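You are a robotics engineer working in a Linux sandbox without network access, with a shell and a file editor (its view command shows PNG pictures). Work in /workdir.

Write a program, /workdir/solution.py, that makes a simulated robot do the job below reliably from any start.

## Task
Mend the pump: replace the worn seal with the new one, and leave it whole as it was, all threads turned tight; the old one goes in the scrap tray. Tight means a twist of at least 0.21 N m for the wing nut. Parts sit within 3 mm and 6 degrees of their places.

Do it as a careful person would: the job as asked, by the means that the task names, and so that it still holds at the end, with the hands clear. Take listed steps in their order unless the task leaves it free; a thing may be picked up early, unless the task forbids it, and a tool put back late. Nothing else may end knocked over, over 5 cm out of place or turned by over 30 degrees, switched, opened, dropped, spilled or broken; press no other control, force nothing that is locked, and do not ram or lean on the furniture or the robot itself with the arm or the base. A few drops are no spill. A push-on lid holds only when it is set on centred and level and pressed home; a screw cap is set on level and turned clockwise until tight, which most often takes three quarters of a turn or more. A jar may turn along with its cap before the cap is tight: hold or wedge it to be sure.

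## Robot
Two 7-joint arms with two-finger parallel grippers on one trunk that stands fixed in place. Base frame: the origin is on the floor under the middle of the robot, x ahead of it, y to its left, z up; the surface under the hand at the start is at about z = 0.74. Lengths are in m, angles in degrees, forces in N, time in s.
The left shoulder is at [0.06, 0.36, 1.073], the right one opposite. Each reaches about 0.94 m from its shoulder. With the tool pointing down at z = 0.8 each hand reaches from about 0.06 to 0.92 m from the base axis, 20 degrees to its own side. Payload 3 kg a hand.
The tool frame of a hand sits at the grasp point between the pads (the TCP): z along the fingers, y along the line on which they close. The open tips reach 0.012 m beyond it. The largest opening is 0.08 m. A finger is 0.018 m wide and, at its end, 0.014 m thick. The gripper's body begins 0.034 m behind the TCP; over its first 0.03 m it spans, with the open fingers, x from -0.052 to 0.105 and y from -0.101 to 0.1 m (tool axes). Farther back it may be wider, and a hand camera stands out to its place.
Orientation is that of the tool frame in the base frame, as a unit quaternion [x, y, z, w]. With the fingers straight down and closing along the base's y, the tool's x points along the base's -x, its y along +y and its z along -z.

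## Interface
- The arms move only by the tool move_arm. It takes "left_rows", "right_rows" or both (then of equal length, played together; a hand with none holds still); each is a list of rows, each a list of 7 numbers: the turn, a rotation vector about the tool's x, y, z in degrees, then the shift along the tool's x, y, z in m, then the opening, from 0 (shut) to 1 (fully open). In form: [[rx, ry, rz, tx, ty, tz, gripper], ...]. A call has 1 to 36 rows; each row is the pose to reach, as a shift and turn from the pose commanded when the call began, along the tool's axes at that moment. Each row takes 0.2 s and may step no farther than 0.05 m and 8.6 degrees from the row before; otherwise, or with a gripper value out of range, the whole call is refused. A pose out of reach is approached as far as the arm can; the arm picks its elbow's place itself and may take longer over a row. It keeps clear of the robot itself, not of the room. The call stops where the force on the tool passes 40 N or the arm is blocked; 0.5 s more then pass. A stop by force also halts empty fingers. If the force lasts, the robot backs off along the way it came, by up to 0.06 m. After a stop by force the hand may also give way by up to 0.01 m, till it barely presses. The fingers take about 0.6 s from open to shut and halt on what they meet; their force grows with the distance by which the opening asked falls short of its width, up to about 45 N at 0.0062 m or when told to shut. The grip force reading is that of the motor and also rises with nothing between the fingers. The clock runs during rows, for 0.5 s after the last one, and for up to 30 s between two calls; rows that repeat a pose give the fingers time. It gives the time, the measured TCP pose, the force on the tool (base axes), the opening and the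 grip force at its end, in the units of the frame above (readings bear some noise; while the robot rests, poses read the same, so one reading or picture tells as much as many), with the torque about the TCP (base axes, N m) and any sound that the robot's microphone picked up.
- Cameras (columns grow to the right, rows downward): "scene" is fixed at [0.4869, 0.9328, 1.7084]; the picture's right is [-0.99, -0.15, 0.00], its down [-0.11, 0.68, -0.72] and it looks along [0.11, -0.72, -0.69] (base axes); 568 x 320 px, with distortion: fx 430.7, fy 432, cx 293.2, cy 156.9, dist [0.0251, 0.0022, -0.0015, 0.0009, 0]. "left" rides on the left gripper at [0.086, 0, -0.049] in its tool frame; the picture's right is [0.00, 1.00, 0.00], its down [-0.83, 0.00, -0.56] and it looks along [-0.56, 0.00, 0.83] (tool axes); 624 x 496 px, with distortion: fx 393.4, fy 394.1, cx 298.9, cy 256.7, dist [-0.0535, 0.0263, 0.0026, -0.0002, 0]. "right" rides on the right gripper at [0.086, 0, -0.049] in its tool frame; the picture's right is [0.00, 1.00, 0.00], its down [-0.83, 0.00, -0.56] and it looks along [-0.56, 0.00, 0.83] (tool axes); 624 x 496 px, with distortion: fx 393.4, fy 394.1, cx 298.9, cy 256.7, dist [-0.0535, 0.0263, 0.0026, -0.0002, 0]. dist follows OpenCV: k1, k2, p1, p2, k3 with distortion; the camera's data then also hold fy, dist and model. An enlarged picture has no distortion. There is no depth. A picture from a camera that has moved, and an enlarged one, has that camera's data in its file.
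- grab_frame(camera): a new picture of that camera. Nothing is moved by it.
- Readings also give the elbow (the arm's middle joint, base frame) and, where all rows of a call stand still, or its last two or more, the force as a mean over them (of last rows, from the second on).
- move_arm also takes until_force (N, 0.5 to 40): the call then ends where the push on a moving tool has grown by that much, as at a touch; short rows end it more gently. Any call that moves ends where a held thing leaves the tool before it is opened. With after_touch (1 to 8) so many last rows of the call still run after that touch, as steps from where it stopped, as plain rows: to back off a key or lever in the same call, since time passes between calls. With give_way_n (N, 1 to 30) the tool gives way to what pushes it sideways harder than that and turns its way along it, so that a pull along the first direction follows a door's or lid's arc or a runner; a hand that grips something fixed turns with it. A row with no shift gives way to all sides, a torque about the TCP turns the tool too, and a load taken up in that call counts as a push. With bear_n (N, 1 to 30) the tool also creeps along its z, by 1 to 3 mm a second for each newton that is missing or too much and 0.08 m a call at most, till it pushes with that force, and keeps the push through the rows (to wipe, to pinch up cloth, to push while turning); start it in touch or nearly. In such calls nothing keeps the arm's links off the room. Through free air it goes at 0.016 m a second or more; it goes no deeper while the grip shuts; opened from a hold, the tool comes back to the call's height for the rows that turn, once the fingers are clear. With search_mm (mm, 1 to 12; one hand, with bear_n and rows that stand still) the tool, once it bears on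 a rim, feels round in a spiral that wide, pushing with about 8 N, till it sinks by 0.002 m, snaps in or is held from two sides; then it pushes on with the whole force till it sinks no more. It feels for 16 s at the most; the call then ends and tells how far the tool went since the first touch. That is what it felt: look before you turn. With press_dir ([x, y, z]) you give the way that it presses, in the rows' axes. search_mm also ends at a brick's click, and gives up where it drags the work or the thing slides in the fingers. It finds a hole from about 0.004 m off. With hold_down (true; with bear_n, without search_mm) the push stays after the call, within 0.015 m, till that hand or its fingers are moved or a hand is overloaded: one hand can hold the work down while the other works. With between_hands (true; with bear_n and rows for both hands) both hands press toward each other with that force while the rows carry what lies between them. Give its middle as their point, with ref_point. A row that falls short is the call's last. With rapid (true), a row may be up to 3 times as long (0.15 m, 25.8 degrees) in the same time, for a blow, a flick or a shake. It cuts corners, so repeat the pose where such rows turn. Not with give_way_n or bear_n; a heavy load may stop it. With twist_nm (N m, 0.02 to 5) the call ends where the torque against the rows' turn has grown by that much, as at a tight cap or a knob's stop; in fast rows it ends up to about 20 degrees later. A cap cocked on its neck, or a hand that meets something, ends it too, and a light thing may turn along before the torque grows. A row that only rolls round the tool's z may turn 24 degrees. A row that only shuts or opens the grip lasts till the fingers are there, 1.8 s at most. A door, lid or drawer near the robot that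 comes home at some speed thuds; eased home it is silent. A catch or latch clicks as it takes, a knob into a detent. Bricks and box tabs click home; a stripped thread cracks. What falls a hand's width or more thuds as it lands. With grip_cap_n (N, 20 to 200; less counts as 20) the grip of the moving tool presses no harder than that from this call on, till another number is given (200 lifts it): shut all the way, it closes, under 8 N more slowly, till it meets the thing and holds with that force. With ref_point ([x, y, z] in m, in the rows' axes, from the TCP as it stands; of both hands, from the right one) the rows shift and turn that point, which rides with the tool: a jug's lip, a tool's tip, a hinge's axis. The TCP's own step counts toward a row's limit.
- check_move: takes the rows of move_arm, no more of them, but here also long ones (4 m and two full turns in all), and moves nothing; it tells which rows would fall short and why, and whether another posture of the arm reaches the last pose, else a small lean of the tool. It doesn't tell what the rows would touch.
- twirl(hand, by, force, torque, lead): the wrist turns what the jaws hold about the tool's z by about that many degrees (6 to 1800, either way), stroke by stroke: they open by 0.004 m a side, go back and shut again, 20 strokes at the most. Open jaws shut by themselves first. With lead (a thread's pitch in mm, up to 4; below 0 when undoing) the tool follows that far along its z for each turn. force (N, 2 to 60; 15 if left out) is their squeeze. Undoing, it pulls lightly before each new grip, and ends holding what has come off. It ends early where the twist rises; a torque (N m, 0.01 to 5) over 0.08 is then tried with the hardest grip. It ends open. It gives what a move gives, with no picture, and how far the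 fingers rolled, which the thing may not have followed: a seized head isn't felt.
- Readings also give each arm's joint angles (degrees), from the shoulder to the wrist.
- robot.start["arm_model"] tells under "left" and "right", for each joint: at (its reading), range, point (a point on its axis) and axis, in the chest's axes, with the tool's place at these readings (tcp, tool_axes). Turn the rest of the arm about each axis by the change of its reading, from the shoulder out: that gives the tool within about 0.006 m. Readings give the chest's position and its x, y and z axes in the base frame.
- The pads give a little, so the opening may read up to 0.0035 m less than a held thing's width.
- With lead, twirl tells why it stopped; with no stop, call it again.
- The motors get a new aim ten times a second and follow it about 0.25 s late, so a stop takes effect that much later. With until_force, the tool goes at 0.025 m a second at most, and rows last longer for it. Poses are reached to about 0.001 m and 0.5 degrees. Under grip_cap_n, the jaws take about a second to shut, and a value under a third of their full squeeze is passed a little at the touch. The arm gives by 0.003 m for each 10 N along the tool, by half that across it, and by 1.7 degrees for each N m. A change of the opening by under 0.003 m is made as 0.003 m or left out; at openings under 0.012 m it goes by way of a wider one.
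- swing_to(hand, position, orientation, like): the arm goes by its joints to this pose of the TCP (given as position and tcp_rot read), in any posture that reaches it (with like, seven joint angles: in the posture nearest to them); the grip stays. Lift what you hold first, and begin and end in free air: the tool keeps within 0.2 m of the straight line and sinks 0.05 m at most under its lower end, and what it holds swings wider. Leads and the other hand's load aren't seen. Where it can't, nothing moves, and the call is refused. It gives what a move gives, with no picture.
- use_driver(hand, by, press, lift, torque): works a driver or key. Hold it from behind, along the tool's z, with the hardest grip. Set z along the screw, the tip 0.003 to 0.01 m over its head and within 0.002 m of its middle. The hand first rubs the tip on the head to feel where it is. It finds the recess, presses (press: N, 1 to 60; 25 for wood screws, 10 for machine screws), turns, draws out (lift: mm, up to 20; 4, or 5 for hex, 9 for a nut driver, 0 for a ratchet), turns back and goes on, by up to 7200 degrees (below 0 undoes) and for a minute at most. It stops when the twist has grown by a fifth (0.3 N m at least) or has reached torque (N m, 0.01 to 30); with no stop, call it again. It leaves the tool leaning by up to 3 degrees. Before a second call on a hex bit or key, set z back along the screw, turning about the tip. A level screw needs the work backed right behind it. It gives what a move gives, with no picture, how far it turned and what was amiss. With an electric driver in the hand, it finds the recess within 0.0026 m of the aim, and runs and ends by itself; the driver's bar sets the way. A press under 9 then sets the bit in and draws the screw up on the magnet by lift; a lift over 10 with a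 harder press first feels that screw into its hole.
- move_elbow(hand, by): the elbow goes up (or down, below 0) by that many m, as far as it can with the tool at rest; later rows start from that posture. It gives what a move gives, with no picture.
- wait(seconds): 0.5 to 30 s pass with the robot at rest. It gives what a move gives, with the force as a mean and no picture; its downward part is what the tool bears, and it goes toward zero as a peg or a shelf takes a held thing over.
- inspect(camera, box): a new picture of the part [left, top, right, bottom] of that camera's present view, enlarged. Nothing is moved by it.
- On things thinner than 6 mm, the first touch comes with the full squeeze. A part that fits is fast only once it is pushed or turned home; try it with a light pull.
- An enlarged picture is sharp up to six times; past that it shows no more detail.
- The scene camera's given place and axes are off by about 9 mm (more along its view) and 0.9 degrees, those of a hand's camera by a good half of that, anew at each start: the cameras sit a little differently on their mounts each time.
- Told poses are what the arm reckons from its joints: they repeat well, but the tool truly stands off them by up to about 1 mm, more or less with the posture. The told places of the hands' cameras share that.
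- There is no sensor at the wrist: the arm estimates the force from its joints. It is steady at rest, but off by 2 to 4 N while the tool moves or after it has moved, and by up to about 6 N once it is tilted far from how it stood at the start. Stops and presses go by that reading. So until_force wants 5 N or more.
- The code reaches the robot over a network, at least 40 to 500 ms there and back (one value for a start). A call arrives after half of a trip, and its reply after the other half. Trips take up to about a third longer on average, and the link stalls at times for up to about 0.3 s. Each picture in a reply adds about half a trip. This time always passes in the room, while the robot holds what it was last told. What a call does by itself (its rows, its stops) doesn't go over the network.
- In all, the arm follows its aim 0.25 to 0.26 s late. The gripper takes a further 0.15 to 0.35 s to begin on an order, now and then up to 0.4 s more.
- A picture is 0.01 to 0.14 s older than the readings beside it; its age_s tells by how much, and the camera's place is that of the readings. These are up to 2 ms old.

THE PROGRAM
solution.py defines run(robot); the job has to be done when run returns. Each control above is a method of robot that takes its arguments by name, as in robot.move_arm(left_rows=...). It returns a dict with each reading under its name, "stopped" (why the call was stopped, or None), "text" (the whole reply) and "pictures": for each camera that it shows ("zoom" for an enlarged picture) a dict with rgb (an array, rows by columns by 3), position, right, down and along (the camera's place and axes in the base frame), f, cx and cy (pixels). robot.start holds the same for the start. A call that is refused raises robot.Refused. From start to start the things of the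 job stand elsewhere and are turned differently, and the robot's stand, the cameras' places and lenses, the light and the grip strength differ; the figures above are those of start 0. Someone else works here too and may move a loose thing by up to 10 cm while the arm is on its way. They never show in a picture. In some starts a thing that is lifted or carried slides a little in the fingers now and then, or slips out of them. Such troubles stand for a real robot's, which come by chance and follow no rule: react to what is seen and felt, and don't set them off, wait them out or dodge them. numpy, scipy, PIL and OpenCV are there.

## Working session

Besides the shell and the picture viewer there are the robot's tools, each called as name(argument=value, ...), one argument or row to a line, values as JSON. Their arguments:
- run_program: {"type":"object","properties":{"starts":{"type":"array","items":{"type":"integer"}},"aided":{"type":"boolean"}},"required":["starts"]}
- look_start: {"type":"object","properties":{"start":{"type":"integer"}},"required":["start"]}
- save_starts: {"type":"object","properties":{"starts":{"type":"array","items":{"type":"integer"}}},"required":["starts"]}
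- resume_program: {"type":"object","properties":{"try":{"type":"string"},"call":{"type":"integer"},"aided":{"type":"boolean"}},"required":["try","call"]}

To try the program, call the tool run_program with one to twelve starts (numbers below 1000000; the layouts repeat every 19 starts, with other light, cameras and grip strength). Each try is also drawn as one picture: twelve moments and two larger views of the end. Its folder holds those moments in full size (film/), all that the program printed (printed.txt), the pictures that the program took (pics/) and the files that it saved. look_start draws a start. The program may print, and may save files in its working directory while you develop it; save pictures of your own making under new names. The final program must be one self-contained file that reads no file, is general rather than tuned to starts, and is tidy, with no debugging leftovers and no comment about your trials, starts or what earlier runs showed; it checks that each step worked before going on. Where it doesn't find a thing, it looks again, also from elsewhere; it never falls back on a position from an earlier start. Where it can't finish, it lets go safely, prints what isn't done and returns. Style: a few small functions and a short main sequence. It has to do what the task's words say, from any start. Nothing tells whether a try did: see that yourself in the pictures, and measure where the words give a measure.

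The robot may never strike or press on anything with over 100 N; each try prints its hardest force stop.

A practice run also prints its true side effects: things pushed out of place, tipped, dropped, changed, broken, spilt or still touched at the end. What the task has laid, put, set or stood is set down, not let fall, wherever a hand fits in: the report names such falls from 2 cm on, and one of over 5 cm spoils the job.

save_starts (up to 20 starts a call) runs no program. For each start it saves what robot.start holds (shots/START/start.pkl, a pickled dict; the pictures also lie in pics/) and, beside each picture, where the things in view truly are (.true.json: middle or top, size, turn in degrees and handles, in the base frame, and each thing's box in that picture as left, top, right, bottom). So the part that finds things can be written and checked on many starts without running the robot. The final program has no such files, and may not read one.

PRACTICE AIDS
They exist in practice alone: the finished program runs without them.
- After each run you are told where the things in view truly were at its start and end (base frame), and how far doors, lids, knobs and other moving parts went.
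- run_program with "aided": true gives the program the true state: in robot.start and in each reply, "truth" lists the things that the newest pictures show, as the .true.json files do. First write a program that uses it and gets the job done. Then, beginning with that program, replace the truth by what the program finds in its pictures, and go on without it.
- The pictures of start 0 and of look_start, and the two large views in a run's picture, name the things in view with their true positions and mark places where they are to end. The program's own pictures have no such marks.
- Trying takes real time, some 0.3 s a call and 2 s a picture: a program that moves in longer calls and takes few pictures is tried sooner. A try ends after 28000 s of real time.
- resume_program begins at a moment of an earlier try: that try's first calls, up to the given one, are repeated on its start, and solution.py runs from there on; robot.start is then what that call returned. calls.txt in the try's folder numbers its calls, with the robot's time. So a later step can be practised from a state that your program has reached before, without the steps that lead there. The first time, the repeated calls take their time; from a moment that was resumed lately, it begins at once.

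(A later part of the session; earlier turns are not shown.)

View /tmp/m.png

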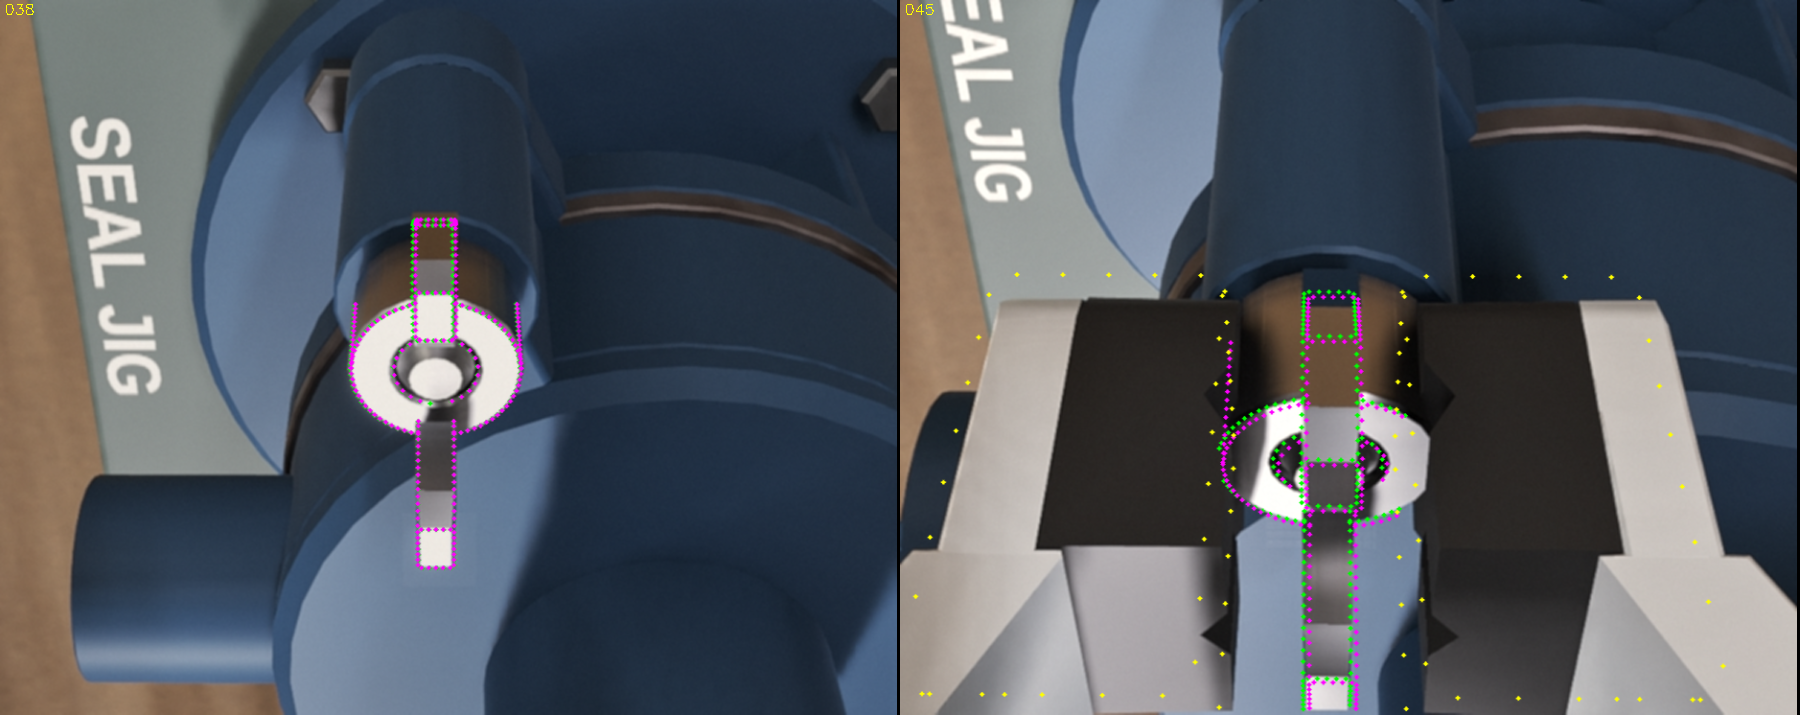

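```bash
cd /workdir/dev; cat p1_vision.py
```

```text
"""Replace the worn seal of a small pump.

Every thing on the bench is a set of convex solids. Their edges are fitted to the pictures of the
hand cameras, and the same solids tell where a hand has room. The hand cameras are calibrated on
the pump. Shapes are given in mm, everything else in m and degrees.
"""
from dataclasses import dataclass, replace
from itertools import product

import cv2
import numpy as np
from scipy.optimize import least_squares
from scipy.spatial import ConvexHull
from scipy.spatial.transform import Rotation

HOVER = 0.05    # from this far back a hand looks at what it is about to take
PLAY = 0.011    # the fingers open this much wider than a thing
PITCH = 0.001   # of the studs' thread
SEEN = 0.42     # the agreement of outline and picture from which a thing counts as seen


class Trouble(Exception):
    """A step did not work."""


# Geometry

def frame(place=(0, 0, 0), turn=(0, 0, 0)):
    """A 4x4 pose from a place and a rotation vector."""
    pose = np.eye(4)
    pose[:3, :3] = Rotation.from_rotvec(turn, degrees=True).as_matrix()
    pose[:3, 3] = place
    return pose


def upright(x=0.0, y=0.0, z=0.0, yaw=0.0):
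    return frame((x, y, z), (0, 0, yaw))


def carry(pose, points):
    return np.asarray(points) @ pose[:3, :3].T + pose[:3, 3]


def between(a, b):
    """Pose b in the frame of pose a."""
    return np.linalg.inv(a) @ b


def turn_of(pose):
    return Rotation.from_matrix(pose[:3, :3]).as_rotvec(degrees=True)


def yaw_of(pose):
    return np.degrees(np.arctan2(pose[1, 0], pose[0, 0]))


def grid(span, step):
    """Level shifts that cover a square."""
    ticks = np.arange(-round(span / step), round(span / step) + 1) * step
    return np.stack(np.meshgrid(ticks, ticks, 0.0), axis=-1).reshape(-1, 3)


def ring(radius, z, x=0.0, y=0.0, sides=32):
    angle = np.arange(sides) * 2 * np.pi / sides
    return np.c_[x + radius * np.cos(angle), y + radius * np.sin(angle), np.full(sides, z)]


def lathe(*profile, **where):
    return np.vstack([ring(radius, z, **where) for radius, z in profile])


def box(xs, ys, zs):
    return np.array(list(product(xs, ys, zs)), float)


class Shape:
    """Convex solids and the rims of holes in them, with points along all their edges."""

    def __init__(self, solids, rims=(), spacing=1.0):
        hulls = [ConvexHull(np.asarray(solid) / 1000) for solid in solids]
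        self.faces = [np.unique(hull.equations.round(7), axis=0) for hull in hulls]
        corners = np.vstack([hull.points for hull in hulls])
        self.middle = (corners.min(axis=0) + corners.max(axis=0)) / 2
        self.radius = np.linalg.norm(corners - self.middle, axis=1).max()
        self.corners = corners
        edges = [edge for hull in hulls for edge in self.hull_edges(hull)]
        for rim in rims:
            edges += [(a, b, (0, 0, 1), (0, 0, 1), True) for a, b in zip(rim / 1000, np.roll(rim, 1, 0) / 1000)]
        rows = []
        for a, b, left, right, sharp in edges:
            length = np.linalg.norm(b - a)
            count = max(1, round(length * 1000 / spacing))
            rows += [[*(a + (b - a) * (k + 0.5) / count), *(b - a) / length, *left, *right, sharp]
                     for k in range(count)]
        self.edges = np.array(rows)
        self.skin = self.edges[::len(rows) // 600 + 1, :3]

    @staticmethod
    def hull_edges(hull):
        for i, neighbours in enumerate(hull.neighbors):
            for k, j in enumerate(neighbours):
                left, right = hull.equations[i, :3], hull.equations[j, :3]
                if i < j and left @ right < 0.9999:
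                    a, b = hull.points[np.delete(hull.simplices[i], k)]
                    yield a, b, left, right, left @ right < 0.85

    def distance(self, points):
        """How far points lie outside the solids, at least."""
        return np.min([(points @ faces[:, :3].T + faces[:, 3]).max(axis=-1) for faces in self.faces], axis=0)

    def hides(self, points, eye):
        hidden = np.zeros(len(points), bool)
        for faces in self.faces:
            start = points @ faces[:, :3].T + faces[:, 3] + 0.0001
            change = (eye - points) @ faces[:, :3].T + 1e-12
            cross = -start / change
            hidden |= np.where(change < 0, cross, 0).max(axis=1) < np.where(change > 0, cross, 1).min(axis=1)
        return hidden

    def outline(self, eye):
        """The edge points that show from a place, and the directions of their edges."""
        points, along, left, right, sharp = np.split(self.edges, [3, 6, 9, 12], axis=1)
        left, right = ((eye - points) * left).sum(axis=1) > 0, ((eye - points) * right).sum(axis=1) > 0
        shown = (left != right) | (left & (sharp[:, 0] > 0))
        shown[shown] = ~self.hides(points[shown], eye)
        return points[shown], along[shown]


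# The things

STUDS = [(51 * np.cos(angle), 51 * np.sin(angle)) for angle in np.radians([115, -115, 0])]
JIG = ([box((-71.5, 71.5), (-71.5, 71.5), (0, 5.5)), lathe((54, 5.5), (54, 14)), lathe((37.6, 41), (37.6, 52)),
        lathe((4.5, 49), (4.5, 81), sides=12), lathe((3.5, 81), (3.5, 91), sides=12)]
       + [lathe((8.6, 42), (8.6, 52), x=x, y=y, sides=20) for x, y in STUDS]
       + [lathe((2.8, 52), (2.8, 88), x=x, y=y, sides=10) for x, y in STUDS])
CASING = ([lathe((37.8, 0), (37.8, 24.5), (36.3, 26)), lathe((17, 26), (17, 56)), lathe((18.5, 56), (18.5, 62)),
           lathe((10.7, -30), (10.7, -57.7), sides=20)[:, ::-1] + (0, 0, 12)]
          + [lathe((8.3, 0), (8.3, 26.3), x=x, y=y, sides=20) for x, y in STUDS])
WING = np.array([(x, y, z) for x, z in [(5, 1), (12, 6), (14.8, 11), (13.2, 17), (9.1, 17), (5, 10)]
                 for y in (-1.4, 1.4)])
WHOLE_PUMP = Shape(JIG + [solid + (0, 0, 52) for solid in CASING]
                   + [lathe((6.6, 78), (6.6, 87), x=x, y=y, sides=16) for x, y in STUDS], [ring(11.8, 114)], 2.5)
BLUE, RED, PALE, ANY = (-1, 0, 1), (1, -1, 0), (-2.5, 0, 2.5), (0, 0, 0)


@dataclass(eq=False)
class Thing:
    name: str
    shape: Shape
    tint: tuple = ANY       # weights of log red, green and blue that set it off from the bench
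    patch: tuple = ()       # points of it that have this tint
    symmetry: float = 0     # the least turn that leaves it as it was; 0 where it is round
    grip: float = 0.0       # height of the TCP over its foot
    width: float = 0.0      # finger gap when it is held
    seat: np.ndarray = None  # its pose in the pump's frame
    pose: np.ndarray = None


def make_things():
    seal = Shape([lathe((12, 0), (12, 14))], [ring(5.3, 14)])
    nut = Shape([lathe((6.6, 0), (6.6, 9), sides=24), WING, WING * (-1, 1, 1)], [ring(3.3, 9, sides=24)], 0.6)
    walls = [box((-50, 50), (42, 45), (0, 22)), box((52, 55), (-40, 40), (0, 22))]
    things = [
        Thing('pump', Shape(JIG, [ring(12, 52)], 2.5), BLUE, ring(28, 78, sides=8), 360),
        Thing('leaflet', Shape([np.vstack([box((0, 193), (-210, 210), (0,)), box((141,), (-210, 210), (265,))])],
                               spacing=8), PALE, box((70,), (-120, -40, 40, 120), (130,)), 120),
        Thing('tray', Shape(walls + [wall * (-1, -1, 1) for wall in walls], spacing=3), RED,
              ring(25, 12, sides=6), 180),
        Thing('casing', Shape(CASING, [ring(11.8, 62)] + [ring(3.5, 26.3, x, y, 12) for x, y in STUDS], 2),
              BLUE, ring(28, 26, sides=8), 360, 0.050, 0.034, upright(z=0.052)),
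        Thing('retainer', Shape([lathe((9, 0), (9, 11.9), (7.6, 13))]), PALE, ring(4, 13, sides=4),
              0, 0.0145, 0.0172, upright(z=0.0815)),
        Thing('impeller', Shape([lathe((21.5, 0), (21.5, 6.4)), lathe((9.3, 6.4), (9.3, 18.4))],
                                [ring(28.8, 6, sides=36), ring(5.3, 18.4, sides=6)]),
              symmetry=60, grip=0.0215, width=0.018, seat=upright(z=0.063)),
        Thing('worn seal', seal, grip=0.0155, width=0.023, seat=upright(z=0.049)),
        Thing('new seal', seal, BLUE, ring(9, 14, sides=6), 0, 0.0155, 0.0225, upright(z=0.049))]
    things += [Thing(f'wing nut {n + 1}', nut, symmetry=180, grip=0.014, width=0.011,
                     seat=upright(x / 1000, y / 1000, 0.078)) for n, (x, y) in enumerate(STUDS)]
    return {thing.name: thing for thing in things}


# Seeing

class View:
    """An enlarged picture, with the correction of its camera's place and the things that block it."""

    def __init__(self, picture, mount=np.eye(4), blockers=()):
        self.told = frame(picture['position'], Rotation.from_matrix(
            np.c_[picture['right'], picture['down'], picture['along']]).as_rotvec(degrees=True))
        self.mount, self.blockers = mount, blockers
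        self.f, self.centre = picture['f'], np.array([picture['cx'], picture['cy']])
        self.log = np.log(np.asarray(picture['rgb'], np.float32) + 12)

    def eye(self, pose):
        return between(pose, self.told @ self.mount)[:3, 3]

    def project(self, points, pose=np.eye(4)):
        seen = carry(between(self.told @ self.mount, pose), points)
        return self.centre + self.f * seen[..., :2] / np.maximum(seen[..., 2:], 0.01)

    def scale(self, shape, pose):
        """Pixels to a metre at a thing."""
        return self.f / max(0.03, carry(between(self.told @ self.mount, pose), shape.middle)[2])

    def shows(self, points, pose=np.eye(4)):
        pixels = self.project(points, pose)
        shown = np.all((pixels > 3) & (pixels < np.array(self.log.shape[1::-1]) - 4), axis=-1)
        for other in self.blockers:
            shown[shown] = ~other.shape.hides(carry(between(other.pose, pose), points[shown]), self.eye(other.pose))
        return shown

    def outline(self, shape, pose):
        """A shape's edge points with their pixels and the normals of the edges there."""
        points, along = shape.outline(self.eye(pose))
        pixels = self.project(points, pose)
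        step = self.project(points + 1e-4 * along, pose) - pixels
        return points, pixels, step[:, ::-1] * (1, -1) / (np.linalg.norm(step, axis=1, keepdims=True) + 1e-9)

    def directions(self, blur):
        """For each pixel the doubled angle of its edge, as a vector that is short where there is none."""
        image = cv2.GaussianBlur(self.log, (0, 0), max(1.0, blur))
        dy, dx = (slope * max(1.0, blur) for slope in np.gradient(image, axis=(0, 1)))
        field = np.dstack([(dx * dx - dy * dy).sum(axis=2), (2 * dx * dy).sum(axis=2)])
        return field / ((dx * dx + dy * dy).sum(axis=2, keepdims=True) + 0.003)

    def match(self, shape, pose, reach):
        """Pair a shape's edge points with edges of the picture within reach."""
        points, pixels, normals = self.outline(shape, pose)
        shown = self.shows(points, pose)
        points, pixels, normals = points[shown], pixels[shown], normals[shown]
        reach = max(2.0, reach * self.scale(shape, pose))
        blur, offsets = max(0.8, reach / 8), np.linspace(-reach, reach, 33)
        image = cv2.GaussianBlur(self.log, (0, 0), blur)
        ahead, behind = (sample(image, pixels[:, None] + (offsets[:, None] + shift) * normals[:, None])
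                         for shift in (blur, -blur))
        contrast = np.linalg.norm(ahead - behind, axis=2)
        inner = contrast[:, 1:-1]
        strength = ((inner >= contrast[:, :-2]) & (inner > contrast[:, 2:])) * inner / (inner + 0.15)
        each, best = np.arange(len(points)), (strength * np.exp(-1.5 * (offsets[1:-1] / reach) ** 2)).argmax(axis=1)
        before, at, after = (contrast[each, best + k] for k in range(3))
        fine = np.clip(0.5 * (before - after) / np.minimum(before - 2 * at + after, -1e-6), -1, 1)
        return points, pixels + (offsets[best + 1] + fine * reach / 16)[:, None] * normals, normals, strength[each, best]

    def agreement(self, shape, pose):
        """How well the picture's edges run along those of a shape: 0 by chance, 1 at best."""
        points, pixels, normals = self.outline(shape, pose)
        shown = self.shows(points, pose)
        field = self.directions(0.00015 * self.scale(shape, pose))
        return (sample(field, pixels[shown]) * doubled(normals[shown])).sum() / max(shown.sum(), len(shown) / 4, 1)


def sample(image, pixels):
    flat = np.asarray(pixels, np.float32).reshape(-1, 1, 2)
    parts = [cv2.remap(image, flat[k:k + 30000], None, cv2.INTER_LINEAR, borderMode=cv2.BORDER_REPLICATE)
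             for k in range(0, len(flat), 30000)]
    return np.concatenate(parts or [image[:0, :1]]).reshape(*np.shape(pixels)[:-1], image.shape[2])


def doubled(normals):
    return np.c_[normals[:, 0] ** 2 - normals[:, 1] ** 2, 2 * normals[:, 0] * normals[:, 1]]


def search(view, thing, span, wood=None):
    """The pose on a thing's level, within span of where it is thought to be, that suits a picture best."""
    step = min(thing.shape.radius / 14, span / 8)
    shifts = grid(span, step)
    if wood is not None and len(thing.patch):
        colours = sample(view.log, view.project(carry(thing.pose, thing.patch / 1000) + shifts[:, None]))
        shifts = shifts[np.median((colours - wood) @ thing.tint, axis=1) > 0.45]
    if span > thing.shape.radius:
        shifts = shifts[view.shows(carry(thing.pose, thing.shape.middle) + shifts)]
    field = view.directions(0.6 * step * view.scale(thing.shape, thing.pose))
    field = np.pad(field[1:-1, 1:-1], ((1, 1), (1, 1), (0, 0)))
    tiles = np.round(shifts / 0.1) @ (1, 1000, 0)
    best = (0.0, thing.pose)
    for tile, turn in product(np.unique(tiles), np.arange(-thing.symmetry / 2, thing.symmetry / 2 + 1, 5)):
        pose, some = thing.pose @ upright(yaw=turn), shifts[tiles == tile]
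        points, _, normals = view.outline(thing.shape, frame(some.mean(axis=0)) @ pose)
        stride = len(points) // max(70, 150000 // len(shifts)) + 1
        pixels = view.project(carry(pose, points[::stride]) + some[:, None])
        scores = (sample(field, pixels) * doubled(normals[::stride])).sum(axis=2).mean(axis=1)
        if scores.max() > best[0]:
            best = (scores.max(), frame(some[scores.argmax()]) @ pose)
    return best


def adjust(views, shape, matches, pose, reach, free, calibrate):
    """Move a pose along its free axes, and the camera on its mount if asked, till matched edges meet."""
    mount, sizes = views[0].mount, [view.scale(shape, pose) * reach / 4 for view in views]

    def apply(steps):
        change = np.zeros(6)
        change[list(free)] = steps[:len(free)]
        for view in views if calibrate else ():
            view.mount = mount @ frame(steps[-6:-3] / 1000, steps[-3:])
        return pose @ frame(change[:3] / 1000, change[3:])

    def misfit(steps):
        moved = apply(steps)
        errors = np.concatenate([((view.project(points, moved) - targets) * normals).sum(axis=1) / size
                                 for view, size, (points, targets, normals, _) in zip(views, sizes, matches)])
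        weights = np.concatenate([match[3] for match in matches])
        return np.r_[weights * np.sign(errors) * np.sqrt(np.log1p(errors ** 2)), 0.02 * steps]

    return apply(least_squares(misfit, np.zeros(len(free) + 6 * calibrate), max_nfev=15, diff_step=1e-4).x)


def fit(views, shape, pose, reach, free=(0, 1, 5), calibrate=False):
    """Draw a pose onto the edges in the pictures, from a first reach down to a quarter of it."""
    for share in (1, 0.7, 0.5, 0.35, 0.25):
        matches = [view.match(shape, pose, reach * share) for view in views]
        pose = adjust(views, shape, matches, pose, reach * share, free, calibrate)
    return pose
```

```bash
cd /workdir/dev; cat p2_arm.py p3_bench.py
```

```text
# Moving. An aim is x, y, z of the TCP, the tool's lean about x and y, and its yaw.

DOWN = frame(turn=(0, 180, 0))
TIP = 0.0125
PALM = Shape([np.vstack([box((-22, 22), (-100, 100), (-34,)), box((-33, 33), (-102, 102), (-50, -100))]),
              box((-52, -25), (-18, 18), (-34, -80)), box((68, 105), (-18, 18), (-34, -75)),
              box((30, 70), (-6, 6), (-55, -90)), lathe((55, -100), (65, -260), sides=8)], spacing=8)
FINGER = Shape([box((-9, 9), (0, 14), (12, -12)), np.vstack([box((-9, 9), (7, 14), (-12,)),
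                                                            box((-11, 11), (12, 26), (-34,))])], spacing=3)


def tool_pose(aim):
    return frame(aim[:3], (aim[3], aim[4], 0)) @ upright(yaw=aim[5]) @ DOWN


def aim_of(pose, near):
    """The aim for a tool pose, with the yaw that is nearest to a given one."""
    axis = np.cross((0, 0, -1), pose[:3, 2])
    lean = axis / (np.linalg.norm(axis) + 1e-12) * np.degrees(np.arccos(np.clip(-pose[2, 2], -1, 1)))
    yaw = yaw_of(frame(turn=-lean) @ pose @ DOWN)
    return np.array([*pose[:3, 3], *lean[:2], near + (yaw - near + 180) % 360 - 180])


def shifted(aim, x=0.0, y=0.0, z=0.0, yaw=0.0):
    return np.asarray(aim) + (x, y, z, 0, 0, yaw)


def backed(aim, distance):
    return shifted(aim, *(-distance * tool_pose(aim)[:3, 2]))


def line(start, end, step=0.04, turn=7.0):
    """Evenly spaced aims after start, up to end."""
    change = end - start
    count = max(np.linalg.norm(change[:3]) / step, (np.linalg.norm(change[3:5]) + abs(change[5])) / turn, 1)
    return list(np.linspace(start, end, int(np.ceil(count - 1e-6)) + 1)[1:])


class Arm:
    def __init__(self, robot, side):
        self.robot, self.side, self.reply = robot, side, robot.start
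        self.sign = 1 if side == 'left' else -1
        self.aim, self.opening = aim_of(self.pose(), 0), 0.08
        self.home = np.array([0.36, 0.42 * self.sign, 1.08, 0, 0, 0])
        self.shoulder = robot.start['chest position'] + np.array(robot.start['arm_model'][side]['point'][1])
        self.lens, self.mount = View(robot.start['pictures'][side]), np.eye(4)
        self.lens.told = between(self.pose(), self.lens.told)
        self.load, self.hold = None, None

    def read(self, what):
        return np.array(self.reply[f'{self.side}_{what}'], float)

    def pose(self):
        return frame(self.read('position'), Rotation.from_quat(self.read('tcp_rot')).as_rotvec(degrees=True))

    def aim_for(self, pose):
        return aim_of(pose, -60 * self.sign)

    def reaches(self, aim, spare=0.01):
        """Whether the wrist can turn so far, and the upper arm and forearm span the way to it."""
        axis = tool_pose(aim)[:3, 2]
        way = aim[:3] - 0.207 * axis - self.shoulder
        span = np.hypot(way @ axis, np.linalg.norm(np.cross(way, axis)) - 0.088)
        return 0.28 < span < 0.719 - spare and -200 <= aim[5] * self.sign <= 80

    def pieces(self, aim, opening):
        tool = tool_pose(aim)
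        pieces = [Thing('palm', PALM, pose=tool)]
        if self.load:
            pieces.append(replace(self.load, pose=tool @ self.hold))
        return pieces + [Thing('finger', FINGER, pose=tool @ upright(yaw=turn) @ upright(y=opening / 2))
                         for turn in (0, 180)]

    def play(self, steps, **guards):
        """Go through pairs of aim and opening. Tells whether the arm got to the end of them."""
        for first in range(0, len(steps), 36):
            start, rows, turn = tool_pose(self.aim), [], np.zeros(3)
            for self.aim, self.opening in steps[first:first + 36]:
                change = between(start, tool_pose(self.aim))
                before, turn = turn, turn_of(change)
                if np.linalg.norm(turn - before) > 180:
                    turn -= 360 * turn / np.linalg.norm(turn)
                rows.append([float(value) for value in (*turn, *change[:3, 3], min(1, self.opening / 0.08))])
            self.reply = self.robot.move_arm(**{f'{self.side}_rows': rows}, **guards)
            if self.reply['stopped']:
                self.aim = aim_of(self.pose(), -60 * self.sign)
                return False
        return True

    def move(self, *aims, opening=None, step=0.04, turn=7.0, **guards):
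        opening = self.opening if opening is None else opening
        aims = [self.aim, *map(np.array, aims)]
        path = [aim for start, end in zip(aims, aims[1:]) for aim in line(start, end, step, turn)]
        return self.play([(aim, opening) for aim in path + aims[-1:]], **guards)

    def settle(self, aim, tolerance=0.0003):
        """Correct the tool's place in free air till it reads as the aim."""
        for _ in range(3):
            self.aim = aim_of(self.pose(), aim[5])
            if np.all(np.abs(self.aim - aim) < [tolerance] * 3 + [1000 * tolerance] * 3):
                break
            self.move(aim)
        self.aim = np.array(aim)

    def lower(self, aim, force=8, step=0.003):
        return self.move(aim, step=step, until_force=force)

    def grip(self, opening):
        self.play([(self.aim, opening)] * 2)
        return float(self.read('finger_gap'))

    def holds(self):
        return self.load is not None and abs(self.read('finger_gap') - self.load.width) < 0.004

    def look(self, point=None, radius=None, blockers=()):
        """An enlarged picture of a ball around a point, or of all that the camera sees."""
        size = np.array(self.lens.log.shape[1::-1])
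        middle = half = size / 2
        if point is not None:
            point = carry(np.linalg.inv(self.pose()), point)
            self.lens.mount = self.mount
            distance = np.linalg.norm(point - self.lens.eye(np.eye(4)))
            half = half * np.clip(1.15 * self.lens.f * radius / distance / half[1], 1 / 6, 1)
            middle = np.clip(self.lens.project(point), half, size - half)
        corners = [int(value) for value in (*(middle - half), *(middle + half))]
        picture = self.robot.inspect(camera=self.side, box=corners)['pictures']['zoom']
        fingers = self.pieces(aim_of(self.pose(), 0), self.read('finger_gap'))[-2:]
        return View(picture, self.mount, [*blockers, *fingers])


# Finding, picking up and setting down

class Bench:
    """The two arms, and what is known of the things on the bench."""

    def __init__(self, robot):
        self.left, self.right = Arm(robot, 'left'), Arm(robot, 'right')
        self.things = make_things()
        self.pump = self.things['pump']
        self.height, self.wood, self.views = 0.74, None, []

    def others(self, *but):
        but = (*but, self.left.load, self.right.load)
        return [thing for thing in self.things.values() if thing.pose is not None and thing not in but]

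    def seat(self, part):
        return self.pump.pose @ part.seat

    def room(self, arm, aim, opening, *but):
        """The least distance from a hand and its load to the things on the bench."""
        least = 0.05
        for a, b in product(arm.pieces(aim, opening), self.others(*but)):
            apart = np.linalg.norm(carry(a.pose, a.shape.middle) - carry(b.pose, b.shape.middle))
            if apart - a.shape.radius - b.shape.radius < least:
                least = min(least, *(d.shape.distance(carry(between(d.pose, c.pose), c.shape.skin)).min()
                                     for c, d in ((a, b), (b, a))))
        return least

    def travel(self, arm, aim, opening=None, alone=True):
        """Rise as far as the things on the way ask for, cross over and come down to an aim."""
        other = self.right if arm is self.left else self.left
        if alone and not other.load and np.abs(other.aim - other.home).max() > 0.01:
            self.travel(other, other.home, alone=False)
        start, gap = arm.aim, max(arm.read('finger_gap'), opening or 0)
        lowest = self.height + 0.075 + (arm.load.grip if arm.load else TIP)
        for z in max(start[2], aim[2], lowest) + np.arange(0, 0.25, 0.01):
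            over = [shifted(end, z=z - end[2]) for end in (start, aim)]
            if all(self.room(arm, place, gap) > 0.01 for place in line(*over, 0.015, 10)):
                break
        if not arm.move(*over, aim, opening=opening):
            raise Trouble(f'the {arm.side} arm was stopped on its way: {arm.reply["stopped"]}')
        if arm.load and not arm.holds():
            raise Trouble(f'the {arm.load.name} left the fingers')

    def spot(self, view, thing, span):
        """Look for a thing near where it is thought to be, and note its pose. Gives the agreement."""
        _, pose = search(view, thing, span, self.wood)
        pose = fit([view], thing.shape, pose, thing.shape.radius / 12, (0, 1, 5) if thing.symmetry else (0, 1))
        return view.agreement(thing.shape, pose), pose

    def sight(self, arm, thing, span=0.008):
        """Whether a thing shows near where it is thought to be. If so, its pose is brought up to date."""
        view = arm.look(carry(thing.pose, thing.shape.middle), thing.shape.radius + span, self.others(thing))
        agreement, pose = self.spot(view, thing, span)
        if agreement > SEEN:
            thing.pose = pose
        return agreement > SEEN

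    def hunt(self, thing, span=0.13):
        """Look for a thing from several sides, first near where it was last and then farther off."""
        arm = self.right if self.left.load else self.left
        thing.pose = upright(*thing.pose[:2, 3], self.height, yaw_of(thing.pose))
        for span, yaw in product((span, 0.3), arm.sign * np.array([0, -90, 75, -180])):
            aim = np.array([*carry(upright(*thing.pose[:3, 3], yaw), (-0.07, 0, 0.25)), 0, 0, yaw])
            while not arm.reaches(aim) or self.room(arm, aim, 0.08) < 0.02:
                aim[:3] += 0.1 * (arm.home[:3] - aim[:3])
            self.travel(arm, aim, None if arm.load else 0.08)
            if self.sight(arm, thing, span):
                return
        raise Trouble(f'the {thing.name} is nowhere to be seen')

    def free_places(self, thing):
        """Poses on bare bench with room for a hand all round, the handiest first."""
        places = self.pump.pose[:3, 3] + grid(0.3, 0.02)
        places = places[np.argsort(np.linalg.norm(places - places.mean(axis=0) - (-0.12, 0.1, 0), axis=1))]
        for other in self.others(thing):
            tall = max(other.shape.corners[:, 2].max(), thing.shape.corners[:, 2].max()) > 0.04
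            apart = other.shape.distance(carry(np.linalg.inv(other.pose), places + (0, 0, 0.003)))
            places = places[apart > (0.085 if tall else 0.035) + thing.shape.radius]
        for place in places:
            around = place + ring(thing.shape.radius + 0.02, 0)
            tints = [sample(view.log, view.project(around)) - self.wood for view in self.views if view.shows(around).all()]
            if any(np.quantile(np.ptp(tint, axis=1), 0.9) < 0.3 for tint in tints):
                yield upright(*place, yaw_of(thing.pose))

    def best(self, choices, thing, opening):
        """Of triples of cost, arm and aim, the cheapest that is in reach and leaves the hand room."""
        best = (np.inf, None, None)
        for cost, arm, aim in sorted(choices, key=lambda choice: choice[0]):
            if cost < best[0] and arm.reaches(aim) and arm.reaches(backed(aim, HOVER)):
                room = min(self.room(arm, backed(aim, back), opening, thing) for back in (0, HOVER / 2, HOVER))
                cost += 8 * max(0, 12 - 1000 * room)
                if room > 0.002 and cost < best[0]:
                    best = (cost, arm, aim)
        return best[1:]

    def grasp(self, thing, arms):
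        """An arm and an aim at which it sees a thing and can take it, upright if possible."""
        choices = []
        turns = (0, 180) if thing.symmetry == 180 else np.r_[-200:81:10]
        for (rank, arm), turn, lean in product(enumerate(arms), turns, (0, 10, -10, 20, -20, 30, -30)):
            height = thing.grip + 0.004 * abs(np.sin(np.radians(lean)))
            aim = arm.aim_for(thing.pose @ upright(z=height, yaw=turn) @ frame(turn=(0, lean, 0)) @ DOWN)
            eye = carry(tool_pose(backed(aim, HOVER)), arm.lens.eye(np.eye(4)))
            top = carry(thing.pose, thing.shape.middle * (1, 1, 2) + ring(0.006, 0, sides=4))
            if not any(other.shape.hides(*np.split(carry(np.linalg.inv(other.pose), [*top, eye]), [4])).any()
                       for other in self.others(thing)):
                choices.append((150 * rank + (50 + abs(lean) if lean else 0) + abs(aim[5] + 20 * arm.sign) / 10, arm, aim))
        arm, aim = self.best(choices, thing, thing.width + PLAY)
        if arm is None:
            raise Trouble(f'no hand can get at the {thing.name}')
        return arm, aim

    def take(self, arm, thing, aim):
        """Look at a thing from just above an aim, and shut the fingers on it."""
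        grasp = between(thing.pose, tool_pose(aim))
        self.travel(arm, backed(aim, HOVER), thing.width + PLAY)
        if not self.sight(arm, thing):
            raise Trouble(f'the {thing.name} is not where it was')
        aim = aim_of(thing.pose @ grasp, aim[5])
        arm.move(backed(aim, 0.022))
        arm.settle(backed(aim, 0.022))
        if not arm.lower(aim) or abs(arm.grip(0) - thing.width) > 0.002 or not self.sight(arm, thing, 0.004):
            self.let_go(arm, thing)
            raise Trouble(f'the fingers missed the {thing.name}')
        arm.load, arm.hold = thing, between(arm.pose(), thing.pose)

    def let_go(self, arm, thing):
        arm.load = None
        arm.grip(thing.width + PLAY)
        arm.move(backed(arm.aim, HOVER))

    def pick(self, thing, *arms):
        """Take a thing from the bench, wherever it has got to. Gives the arm that holds it."""
        for tries_left in reversed(range(5)):
            try:
                arm, aim = self.grasp(thing, arms)
                self.take(arm, thing, aim)
                arm.move(backed(arm.aim, 0.03))
                return arm
            except Trouble as trouble:
                if not tries_left:
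                    raise
                print(trouble)
                self.hunt(thing)

    def approach(self, arm, places, alone=True):
        """Bring a load over the first of some places that the hand can get to. Gives the aim there."""
        for place in places:
            aims = [arm.aim_for(place @ upright(yaw=turn) @ np.linalg.inv(arm.hold)) for turn in range(0, 360, 15)]
            _, aim = self.best([(abs(aim[5] + 20 * arm.sign) / 10, arm, aim) for aim in aims], None, arm.load.width + PLAY)
            if aim is not None:
                self.travel(arm, backed(aim, HOVER), alone=alone)
                return aim
        raise Trouble(f'there is no place for the {arm.load.name}')

    def set_down(self, arm, aim):
        thing = arm.load
        arm.move(backed(aim, 0.012))
        arm.lower(shifted(aim, z=-0.0005), 6 + 8 * (thing.name == 'casing'), 0.002)
        thing.pose = arm.pose() @ arm.hold
        thing.pose = upright(*thing.pose[:2, 3], (tool_pose(aim) @ arm.hold)[2, 3], yaw_of(thing.pose))
        self.let_go(arm, thing)

    def park(self, arm):
        self.set_down(arm, self.approach(arm, self.free_places(arm.load)))
```

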